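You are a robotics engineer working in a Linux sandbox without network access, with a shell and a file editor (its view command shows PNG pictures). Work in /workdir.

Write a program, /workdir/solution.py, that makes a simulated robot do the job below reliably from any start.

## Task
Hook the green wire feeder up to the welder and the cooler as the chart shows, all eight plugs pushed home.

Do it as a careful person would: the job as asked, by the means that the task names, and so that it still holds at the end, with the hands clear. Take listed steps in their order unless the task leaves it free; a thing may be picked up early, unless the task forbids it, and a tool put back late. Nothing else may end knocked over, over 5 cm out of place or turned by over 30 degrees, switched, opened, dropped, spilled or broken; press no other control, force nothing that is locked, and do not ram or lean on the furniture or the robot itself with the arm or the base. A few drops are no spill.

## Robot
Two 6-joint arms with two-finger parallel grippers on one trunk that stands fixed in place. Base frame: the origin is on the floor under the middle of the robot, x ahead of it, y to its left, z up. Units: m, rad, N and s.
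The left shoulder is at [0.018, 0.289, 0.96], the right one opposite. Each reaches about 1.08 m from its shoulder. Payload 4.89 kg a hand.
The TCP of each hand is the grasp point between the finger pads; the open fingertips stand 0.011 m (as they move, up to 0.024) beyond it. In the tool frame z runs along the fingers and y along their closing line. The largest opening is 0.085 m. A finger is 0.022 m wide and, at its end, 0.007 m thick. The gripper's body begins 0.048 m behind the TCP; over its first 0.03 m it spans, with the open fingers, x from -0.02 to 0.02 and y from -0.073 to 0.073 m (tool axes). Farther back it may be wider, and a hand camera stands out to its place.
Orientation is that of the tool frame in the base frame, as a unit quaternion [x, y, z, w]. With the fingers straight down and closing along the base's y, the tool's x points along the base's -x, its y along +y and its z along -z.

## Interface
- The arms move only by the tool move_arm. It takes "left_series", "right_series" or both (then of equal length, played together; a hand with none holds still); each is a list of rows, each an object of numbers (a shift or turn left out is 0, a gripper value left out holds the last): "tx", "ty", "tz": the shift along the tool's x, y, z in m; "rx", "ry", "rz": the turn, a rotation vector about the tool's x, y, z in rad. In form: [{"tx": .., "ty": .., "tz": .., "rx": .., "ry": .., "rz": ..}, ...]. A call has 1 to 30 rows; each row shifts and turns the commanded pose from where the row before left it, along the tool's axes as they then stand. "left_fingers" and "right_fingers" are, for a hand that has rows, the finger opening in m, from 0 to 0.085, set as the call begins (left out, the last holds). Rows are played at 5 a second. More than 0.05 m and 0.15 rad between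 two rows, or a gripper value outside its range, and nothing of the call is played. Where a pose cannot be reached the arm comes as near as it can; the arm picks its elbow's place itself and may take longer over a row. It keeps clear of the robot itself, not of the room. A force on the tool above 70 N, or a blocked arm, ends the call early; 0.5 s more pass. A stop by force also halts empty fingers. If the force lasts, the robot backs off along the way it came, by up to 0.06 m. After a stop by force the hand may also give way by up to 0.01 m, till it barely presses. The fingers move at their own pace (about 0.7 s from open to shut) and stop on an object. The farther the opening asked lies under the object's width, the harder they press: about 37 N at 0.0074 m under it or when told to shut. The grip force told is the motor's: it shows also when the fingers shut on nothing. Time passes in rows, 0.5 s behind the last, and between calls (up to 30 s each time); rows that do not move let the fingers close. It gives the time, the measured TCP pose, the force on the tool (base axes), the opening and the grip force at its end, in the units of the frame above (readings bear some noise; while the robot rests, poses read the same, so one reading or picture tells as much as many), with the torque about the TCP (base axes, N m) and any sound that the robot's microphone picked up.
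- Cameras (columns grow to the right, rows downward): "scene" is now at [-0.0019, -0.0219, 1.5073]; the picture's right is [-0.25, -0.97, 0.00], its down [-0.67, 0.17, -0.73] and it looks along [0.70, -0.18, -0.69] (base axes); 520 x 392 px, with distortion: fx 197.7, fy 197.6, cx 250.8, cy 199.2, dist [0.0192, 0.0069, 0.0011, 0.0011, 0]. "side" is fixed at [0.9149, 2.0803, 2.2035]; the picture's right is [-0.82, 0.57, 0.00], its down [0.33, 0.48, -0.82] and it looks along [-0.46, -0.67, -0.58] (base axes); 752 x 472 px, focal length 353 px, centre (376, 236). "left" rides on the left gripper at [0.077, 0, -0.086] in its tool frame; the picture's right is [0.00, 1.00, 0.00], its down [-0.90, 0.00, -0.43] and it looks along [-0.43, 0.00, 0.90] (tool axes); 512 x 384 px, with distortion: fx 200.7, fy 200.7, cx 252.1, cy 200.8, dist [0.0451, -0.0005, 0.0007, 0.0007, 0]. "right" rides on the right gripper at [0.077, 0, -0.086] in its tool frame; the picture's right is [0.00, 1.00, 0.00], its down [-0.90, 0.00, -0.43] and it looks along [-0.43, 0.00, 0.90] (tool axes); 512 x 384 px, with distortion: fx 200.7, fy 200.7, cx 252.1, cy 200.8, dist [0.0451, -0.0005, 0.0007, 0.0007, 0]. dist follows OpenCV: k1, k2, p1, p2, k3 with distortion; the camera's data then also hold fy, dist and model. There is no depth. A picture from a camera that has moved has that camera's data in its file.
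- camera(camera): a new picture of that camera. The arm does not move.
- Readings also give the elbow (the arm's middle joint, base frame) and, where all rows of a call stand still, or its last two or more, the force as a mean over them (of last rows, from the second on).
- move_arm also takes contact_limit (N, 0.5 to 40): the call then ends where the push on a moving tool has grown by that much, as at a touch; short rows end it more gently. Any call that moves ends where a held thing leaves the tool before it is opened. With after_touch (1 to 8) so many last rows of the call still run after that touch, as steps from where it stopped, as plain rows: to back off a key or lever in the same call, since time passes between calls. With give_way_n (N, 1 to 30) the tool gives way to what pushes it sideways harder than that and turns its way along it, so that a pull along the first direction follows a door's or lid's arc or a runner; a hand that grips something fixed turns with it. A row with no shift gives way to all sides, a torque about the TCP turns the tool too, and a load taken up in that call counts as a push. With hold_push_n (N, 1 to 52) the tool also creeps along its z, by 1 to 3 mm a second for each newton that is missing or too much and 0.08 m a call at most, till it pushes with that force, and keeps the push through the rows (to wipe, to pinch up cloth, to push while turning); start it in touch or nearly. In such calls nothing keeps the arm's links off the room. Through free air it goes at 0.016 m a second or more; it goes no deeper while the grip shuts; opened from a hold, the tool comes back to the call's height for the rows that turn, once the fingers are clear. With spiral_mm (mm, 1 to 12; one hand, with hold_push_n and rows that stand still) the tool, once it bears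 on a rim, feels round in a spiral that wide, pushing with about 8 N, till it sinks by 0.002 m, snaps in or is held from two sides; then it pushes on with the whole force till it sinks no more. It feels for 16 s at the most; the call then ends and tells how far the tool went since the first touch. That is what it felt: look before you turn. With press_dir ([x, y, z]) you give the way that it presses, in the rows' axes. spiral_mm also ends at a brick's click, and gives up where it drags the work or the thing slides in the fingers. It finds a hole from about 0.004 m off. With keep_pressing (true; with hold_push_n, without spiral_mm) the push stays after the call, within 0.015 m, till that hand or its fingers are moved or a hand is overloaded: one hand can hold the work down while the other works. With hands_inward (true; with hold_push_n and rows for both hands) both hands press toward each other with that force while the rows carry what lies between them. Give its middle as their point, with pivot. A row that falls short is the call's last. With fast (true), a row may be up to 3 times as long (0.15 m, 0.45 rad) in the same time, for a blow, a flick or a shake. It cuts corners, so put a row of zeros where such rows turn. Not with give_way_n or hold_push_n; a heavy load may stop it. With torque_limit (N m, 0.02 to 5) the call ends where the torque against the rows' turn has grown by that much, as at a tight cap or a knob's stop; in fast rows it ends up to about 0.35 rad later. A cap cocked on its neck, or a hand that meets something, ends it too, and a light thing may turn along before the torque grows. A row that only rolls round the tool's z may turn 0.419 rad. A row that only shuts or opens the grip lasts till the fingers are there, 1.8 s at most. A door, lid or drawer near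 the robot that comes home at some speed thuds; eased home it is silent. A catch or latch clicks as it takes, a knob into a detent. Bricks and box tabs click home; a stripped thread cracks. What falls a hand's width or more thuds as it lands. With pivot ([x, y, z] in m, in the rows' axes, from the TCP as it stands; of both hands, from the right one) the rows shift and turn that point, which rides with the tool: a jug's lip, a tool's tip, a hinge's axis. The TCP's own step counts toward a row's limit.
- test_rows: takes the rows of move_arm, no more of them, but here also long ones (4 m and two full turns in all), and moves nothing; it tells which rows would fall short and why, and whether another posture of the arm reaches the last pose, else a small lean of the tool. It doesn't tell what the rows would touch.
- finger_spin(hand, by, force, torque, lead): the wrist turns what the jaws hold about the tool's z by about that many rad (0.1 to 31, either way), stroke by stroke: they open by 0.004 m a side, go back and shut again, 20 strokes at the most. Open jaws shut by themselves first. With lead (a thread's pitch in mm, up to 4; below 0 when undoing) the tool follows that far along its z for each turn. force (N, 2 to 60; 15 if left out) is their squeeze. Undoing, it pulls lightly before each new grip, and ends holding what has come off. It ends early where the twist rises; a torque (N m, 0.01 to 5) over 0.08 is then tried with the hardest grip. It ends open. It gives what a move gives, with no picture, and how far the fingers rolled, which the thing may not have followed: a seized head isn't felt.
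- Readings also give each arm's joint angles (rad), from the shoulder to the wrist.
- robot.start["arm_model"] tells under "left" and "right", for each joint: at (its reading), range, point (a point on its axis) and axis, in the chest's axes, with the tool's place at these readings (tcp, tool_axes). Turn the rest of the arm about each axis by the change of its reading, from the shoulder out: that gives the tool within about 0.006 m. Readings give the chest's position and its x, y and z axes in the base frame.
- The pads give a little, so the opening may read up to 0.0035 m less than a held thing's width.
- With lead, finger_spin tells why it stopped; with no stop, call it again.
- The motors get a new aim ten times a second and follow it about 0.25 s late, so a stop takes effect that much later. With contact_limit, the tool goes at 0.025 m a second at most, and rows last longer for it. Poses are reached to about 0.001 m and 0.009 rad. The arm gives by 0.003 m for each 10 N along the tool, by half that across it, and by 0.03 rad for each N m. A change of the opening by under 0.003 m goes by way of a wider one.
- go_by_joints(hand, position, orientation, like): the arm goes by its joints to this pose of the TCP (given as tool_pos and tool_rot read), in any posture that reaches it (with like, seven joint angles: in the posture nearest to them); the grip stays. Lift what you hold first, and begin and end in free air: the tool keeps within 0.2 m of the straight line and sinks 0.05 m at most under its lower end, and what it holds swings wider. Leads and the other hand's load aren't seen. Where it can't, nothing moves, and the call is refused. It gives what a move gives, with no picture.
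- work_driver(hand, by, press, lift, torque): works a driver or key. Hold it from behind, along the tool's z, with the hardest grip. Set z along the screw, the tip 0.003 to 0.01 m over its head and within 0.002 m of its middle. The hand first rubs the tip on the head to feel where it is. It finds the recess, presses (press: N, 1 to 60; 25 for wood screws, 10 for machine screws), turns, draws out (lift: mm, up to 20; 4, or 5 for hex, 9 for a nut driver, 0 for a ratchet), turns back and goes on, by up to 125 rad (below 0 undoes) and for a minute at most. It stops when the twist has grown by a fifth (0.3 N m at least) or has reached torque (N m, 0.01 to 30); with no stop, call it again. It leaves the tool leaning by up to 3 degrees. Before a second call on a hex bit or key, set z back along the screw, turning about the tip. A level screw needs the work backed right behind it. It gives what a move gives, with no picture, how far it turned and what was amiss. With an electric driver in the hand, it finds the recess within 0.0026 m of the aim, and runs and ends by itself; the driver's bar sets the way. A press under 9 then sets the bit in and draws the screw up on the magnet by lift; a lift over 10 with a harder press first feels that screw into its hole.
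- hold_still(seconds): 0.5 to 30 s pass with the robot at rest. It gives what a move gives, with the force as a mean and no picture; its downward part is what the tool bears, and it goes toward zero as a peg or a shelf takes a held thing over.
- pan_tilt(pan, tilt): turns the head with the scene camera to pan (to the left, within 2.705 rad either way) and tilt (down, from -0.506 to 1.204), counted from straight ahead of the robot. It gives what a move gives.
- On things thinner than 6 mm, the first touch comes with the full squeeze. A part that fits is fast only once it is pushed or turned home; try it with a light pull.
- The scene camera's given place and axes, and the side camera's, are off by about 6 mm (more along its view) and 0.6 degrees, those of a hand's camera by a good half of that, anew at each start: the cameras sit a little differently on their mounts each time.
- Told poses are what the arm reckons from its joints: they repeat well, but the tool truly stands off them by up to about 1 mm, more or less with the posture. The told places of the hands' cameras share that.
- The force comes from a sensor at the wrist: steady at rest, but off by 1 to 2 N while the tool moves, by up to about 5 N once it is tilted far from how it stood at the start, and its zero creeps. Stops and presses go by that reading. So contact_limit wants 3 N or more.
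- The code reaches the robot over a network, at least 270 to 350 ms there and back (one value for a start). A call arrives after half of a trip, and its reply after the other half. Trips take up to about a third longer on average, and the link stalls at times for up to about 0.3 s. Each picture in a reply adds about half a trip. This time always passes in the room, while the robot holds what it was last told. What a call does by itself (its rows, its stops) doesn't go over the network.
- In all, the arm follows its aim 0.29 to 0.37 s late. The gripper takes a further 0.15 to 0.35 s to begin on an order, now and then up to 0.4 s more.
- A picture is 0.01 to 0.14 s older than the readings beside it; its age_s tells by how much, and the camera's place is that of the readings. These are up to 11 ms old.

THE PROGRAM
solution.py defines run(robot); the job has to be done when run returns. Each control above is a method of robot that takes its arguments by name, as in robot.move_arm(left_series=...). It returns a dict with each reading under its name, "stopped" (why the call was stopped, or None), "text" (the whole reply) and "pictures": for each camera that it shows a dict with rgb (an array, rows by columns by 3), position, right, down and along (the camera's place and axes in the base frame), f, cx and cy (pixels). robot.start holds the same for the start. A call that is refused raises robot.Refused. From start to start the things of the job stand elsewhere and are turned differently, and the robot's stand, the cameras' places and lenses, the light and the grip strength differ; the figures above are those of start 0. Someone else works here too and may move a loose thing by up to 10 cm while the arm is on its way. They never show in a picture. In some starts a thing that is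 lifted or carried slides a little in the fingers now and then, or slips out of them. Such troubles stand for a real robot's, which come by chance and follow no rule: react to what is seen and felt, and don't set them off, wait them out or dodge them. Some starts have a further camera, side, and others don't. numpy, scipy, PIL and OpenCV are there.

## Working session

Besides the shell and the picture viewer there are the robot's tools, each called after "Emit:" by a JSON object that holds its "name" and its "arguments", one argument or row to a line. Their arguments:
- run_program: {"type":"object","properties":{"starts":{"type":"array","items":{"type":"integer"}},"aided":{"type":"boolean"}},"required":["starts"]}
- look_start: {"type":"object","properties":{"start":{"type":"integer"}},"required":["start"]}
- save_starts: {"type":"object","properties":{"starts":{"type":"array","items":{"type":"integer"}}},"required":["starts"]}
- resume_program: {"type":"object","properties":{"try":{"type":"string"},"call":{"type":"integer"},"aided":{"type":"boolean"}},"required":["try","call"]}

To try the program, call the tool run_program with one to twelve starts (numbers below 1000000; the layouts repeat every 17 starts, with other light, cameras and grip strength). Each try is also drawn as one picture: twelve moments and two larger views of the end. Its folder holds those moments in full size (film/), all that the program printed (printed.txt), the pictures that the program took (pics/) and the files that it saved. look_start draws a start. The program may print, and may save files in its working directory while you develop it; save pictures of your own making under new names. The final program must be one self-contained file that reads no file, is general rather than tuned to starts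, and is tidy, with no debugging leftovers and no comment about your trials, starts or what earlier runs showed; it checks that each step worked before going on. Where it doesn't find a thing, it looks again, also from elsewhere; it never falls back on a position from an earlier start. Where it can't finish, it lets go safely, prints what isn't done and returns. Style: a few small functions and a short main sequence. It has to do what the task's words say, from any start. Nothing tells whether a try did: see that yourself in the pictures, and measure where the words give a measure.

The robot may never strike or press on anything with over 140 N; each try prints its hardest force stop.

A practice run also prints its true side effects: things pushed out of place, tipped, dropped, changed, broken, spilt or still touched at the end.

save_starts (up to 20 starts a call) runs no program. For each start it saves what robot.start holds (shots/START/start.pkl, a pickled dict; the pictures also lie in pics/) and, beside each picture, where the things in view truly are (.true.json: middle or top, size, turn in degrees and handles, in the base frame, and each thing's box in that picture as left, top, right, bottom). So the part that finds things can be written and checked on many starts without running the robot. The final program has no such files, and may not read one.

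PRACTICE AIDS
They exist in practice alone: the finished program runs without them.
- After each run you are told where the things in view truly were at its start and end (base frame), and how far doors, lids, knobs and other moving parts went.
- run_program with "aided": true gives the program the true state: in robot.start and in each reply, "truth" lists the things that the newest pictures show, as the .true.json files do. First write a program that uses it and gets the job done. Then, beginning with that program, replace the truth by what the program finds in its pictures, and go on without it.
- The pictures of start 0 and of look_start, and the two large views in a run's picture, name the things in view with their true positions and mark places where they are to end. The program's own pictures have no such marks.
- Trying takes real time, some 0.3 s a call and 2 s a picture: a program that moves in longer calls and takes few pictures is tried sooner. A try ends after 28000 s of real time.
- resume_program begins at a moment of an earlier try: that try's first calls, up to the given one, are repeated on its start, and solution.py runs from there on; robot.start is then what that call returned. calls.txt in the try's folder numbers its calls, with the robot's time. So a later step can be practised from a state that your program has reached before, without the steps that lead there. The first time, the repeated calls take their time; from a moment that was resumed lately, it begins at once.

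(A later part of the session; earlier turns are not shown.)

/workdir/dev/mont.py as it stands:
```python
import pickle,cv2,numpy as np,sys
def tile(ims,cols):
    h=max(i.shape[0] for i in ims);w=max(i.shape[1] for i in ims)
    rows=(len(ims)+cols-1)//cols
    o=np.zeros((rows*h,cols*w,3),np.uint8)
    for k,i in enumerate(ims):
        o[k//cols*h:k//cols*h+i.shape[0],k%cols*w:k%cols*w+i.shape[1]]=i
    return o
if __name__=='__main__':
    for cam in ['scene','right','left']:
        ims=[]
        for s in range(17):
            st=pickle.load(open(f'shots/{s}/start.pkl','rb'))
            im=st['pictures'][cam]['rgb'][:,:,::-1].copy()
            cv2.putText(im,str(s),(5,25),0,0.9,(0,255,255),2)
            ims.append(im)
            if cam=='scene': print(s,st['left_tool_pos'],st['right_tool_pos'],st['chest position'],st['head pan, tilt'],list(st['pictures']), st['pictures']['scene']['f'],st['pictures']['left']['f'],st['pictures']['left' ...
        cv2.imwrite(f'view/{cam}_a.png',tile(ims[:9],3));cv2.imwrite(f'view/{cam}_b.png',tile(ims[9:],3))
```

```bash
cd /workdir && python - <<'E'
import glob,cv2,sys,re,os
sys.path.insert(0,'dev')
from mont import tile
ims=[]
for d in sorted(glob.glob('runs/031_*')+glob.glob('runs/032_*')):
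    fs=sorted(f for f in glob.glob(d+'/pics/*.png') if not os.path.basename(f).startswith('000'))
    seq=''.join('c' if l.split()[3]=='camera' else 'm' for l in open(d+'/calls.txt') if len(l.split())>3)
    runs=[len(x) for x in re.findall('m+',seq) if len(x)>4]
    print(d[9:],len(fs),runs)
    for f in (fs[-2],fs[-4]):
        im=cv2.imread(f)[::-1,::-1][125:305,96:416].copy()
        cv2.putText(im,d[-3:],(3,172),0,0.5,(0,255,255),1);ims.append(im)
cv2.imwrite('view/final_seats.png',tile(ims,6))
E
md5sum solution.py runs/032_start322/solution.py runs/031_start306/solution.py
```

```text
start306 48 [6, 10, 6, 8, 6, 8, 6, 10, 6, 8, 6, 8, 6, 8, 6, 8]
start307 48 [6, 10, 6, 8, 6, 8, 6, 10, 6, 8, 6, 8, 6, 8, 6, 8]
start308 51 [6, 10, 6, 8, 6, 10, 6, 10, 10, 6, 8, 6, 8, 6, 8, 6, 8]
start309 51 [10, 6, 8, 6, 8, 6, 10, 6, 10, 6, 8, 6, 8, 6, 8, 6, 8]
start310 48 [6, 8, 6, 8, 6, 8, 6, 8, 6, 8, 6, 8, 6, 8, 6, 8]
start311 48 [6, 8, 6, 8, 6, 8, 6, 8, 6, 8, 6, 8, 6, 8, 6, 8]
start312 51 [6, 8, 6, 8, 6, 10, 6, 10, 10, 6, 8, 6, 8, 6, 8, 6, 8]
start313 48 [6, 10, 6, 9, 6, 10, 6, 10, 6, 8, 6, 8, 6, 8, 6, 8]
start314 51 [6, 10, 6, 8, 6, 10, 6, 10, 10, 6, 8, 6, 8, 6, 8, 6, 8]
start315 48 [6, 8, 6, 8, 6, 8, 6, 8, 6, 8, 6, 8, 6, 8, 6, 8]
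start316 48 [6, 8, 6, 8, 6, 8, 6, 8, 6, 8, 6, 8, 6, 8, 6, 8]
start317 51 [6, 10, 6, 8, 6, 10, 6, 10, 10, 6, 8, 6, 8, 6, 8, 6, 8]
start318 51 [6, 8, 6, 8, 6, 10, 6, 10, 10, 6, 8, 6, 8, 6, 8, 6, 8]
start319 51 [6, 10, 6, 8, 6, 10, 6, 10, 10, 6, 8, 6, 8, 6, 8, 6, 8]
start320 54 [10, 6, 8, 6, 8, 6, 8, 6, 8, 10, 6, 8, 6, 8, 6, 8, 6, 8]
start321 51 [6, 10, 6, 8, 10, 6, 10, 6, 10, 6, 8, 6, 8, 6, 8, 6, 8]
start322 48 [6, 8, 6, 8, 6, 10, 6, 10, 6, 8, 6, 8, 6, 8, 6, 8]
b5c6a5b30c99d459bd454a04c4dd2165  solution.py
b5c6a5b30c99d459bd454a04c4dd2165  runs/032_start322/solution.py
b5c6a5b30c99d459bd454a04c4dd2165  runs/031_start306/solution.py
```

View /workdir/view/final_seats.png

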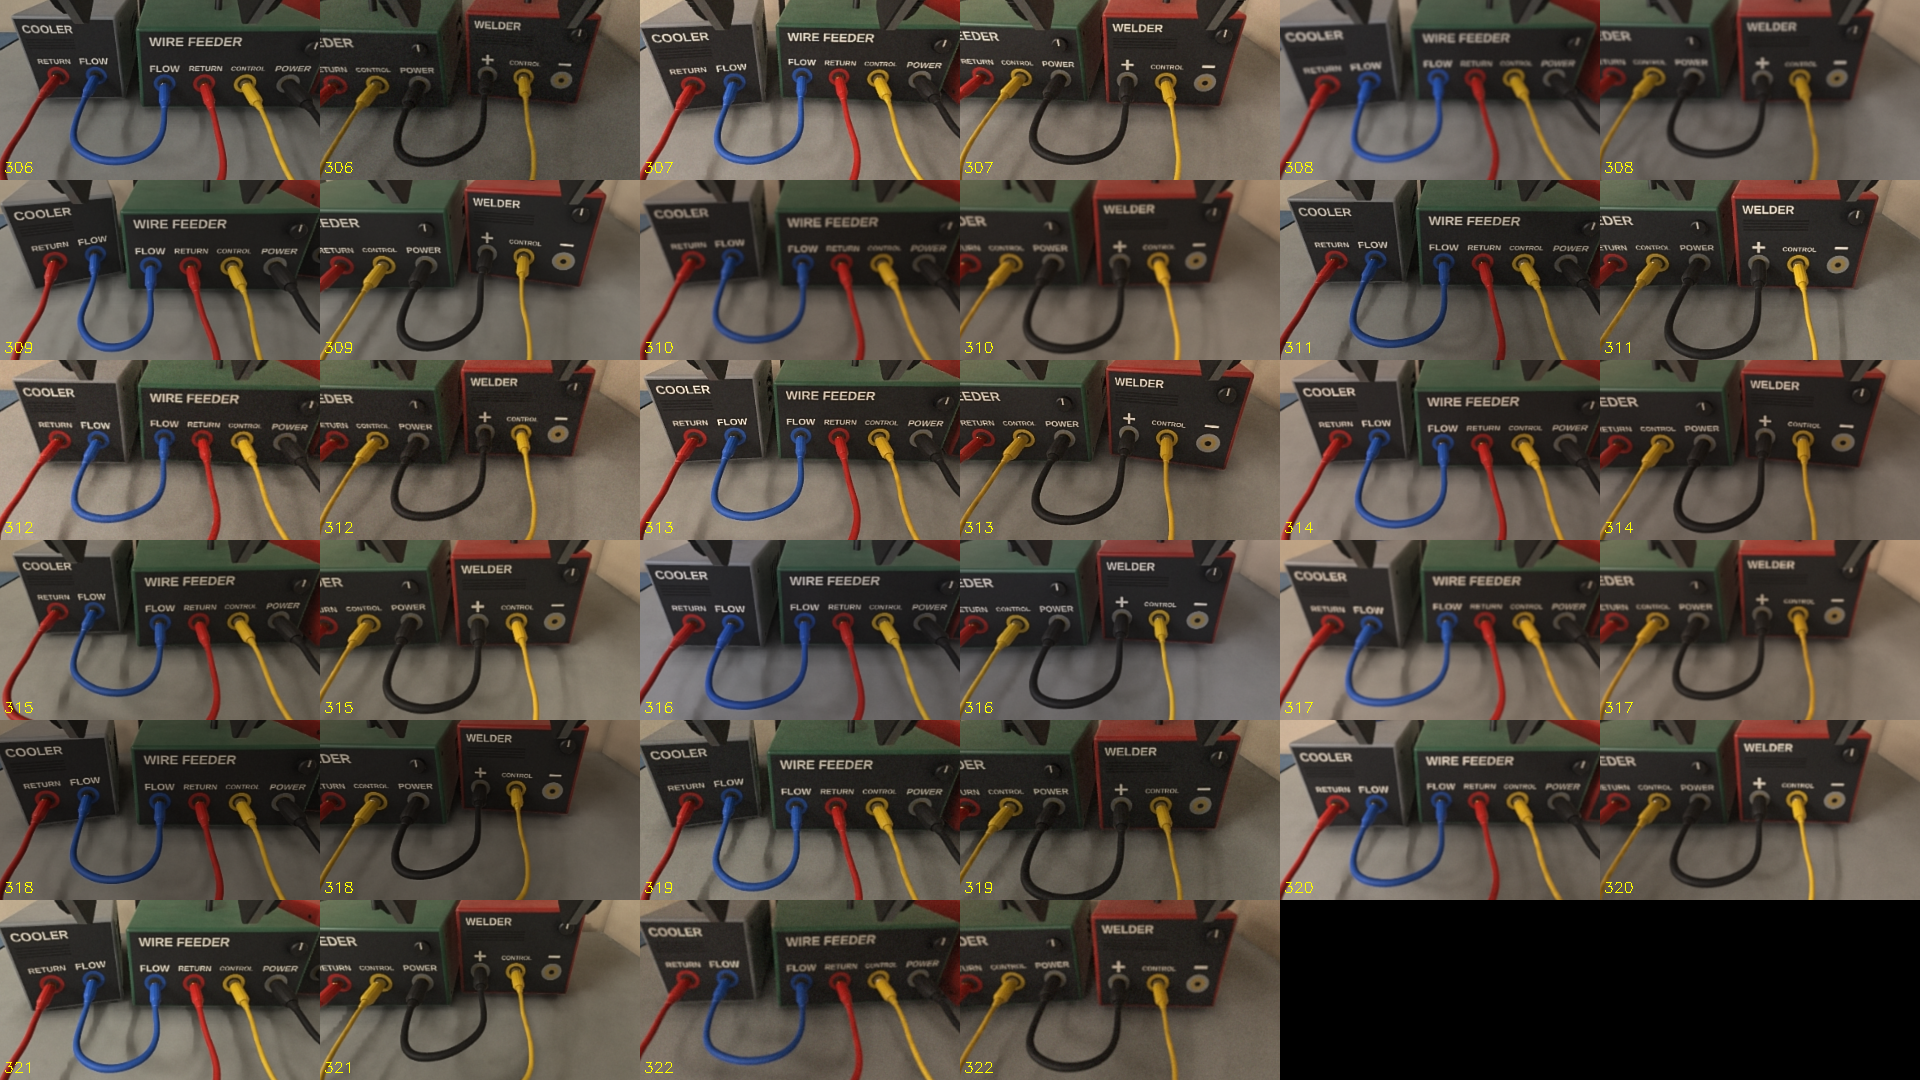

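View /workdir/runs/032_start321/film.png

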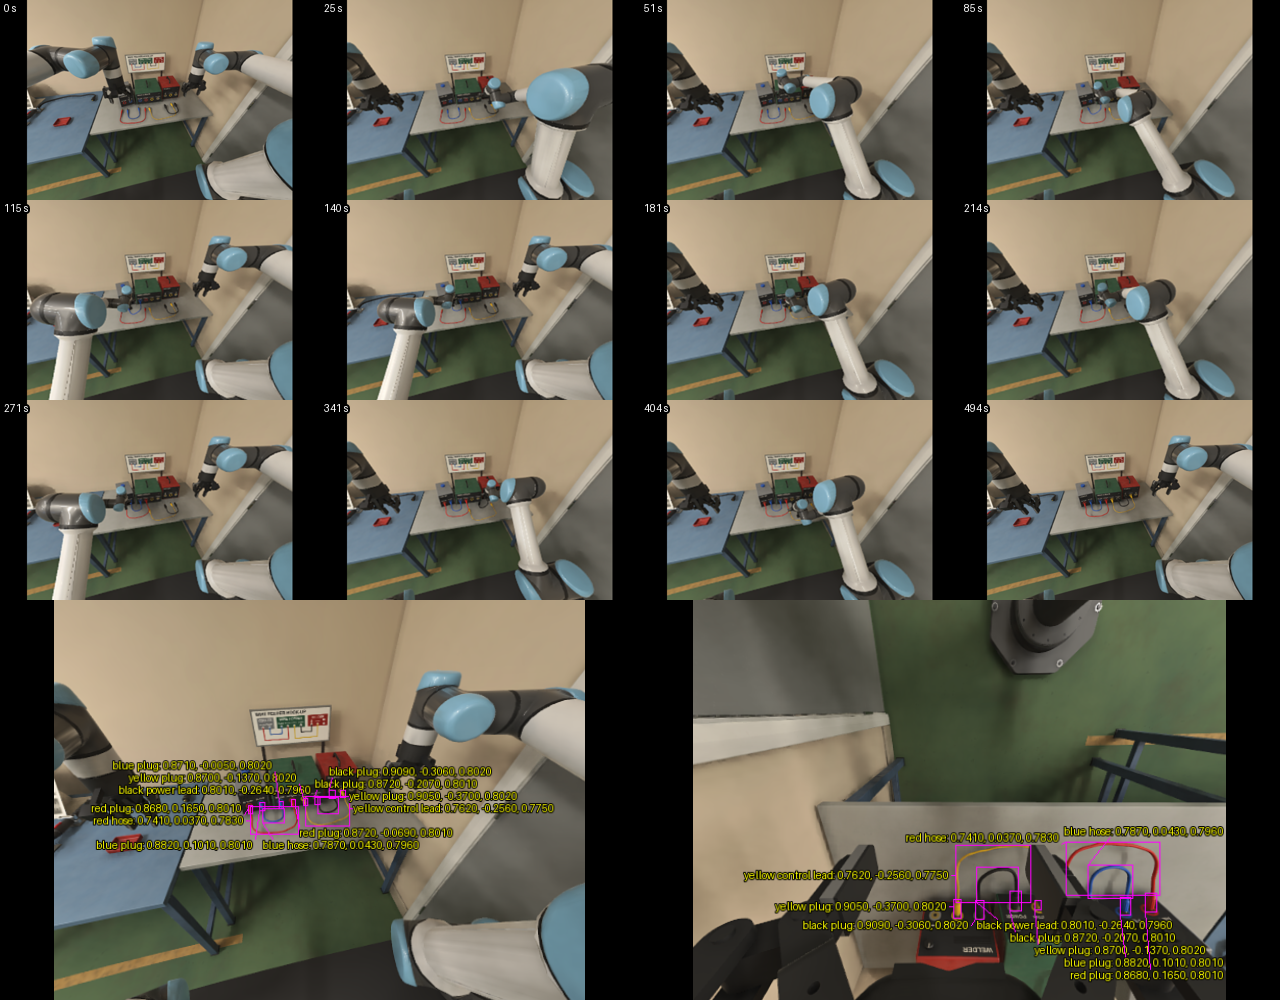

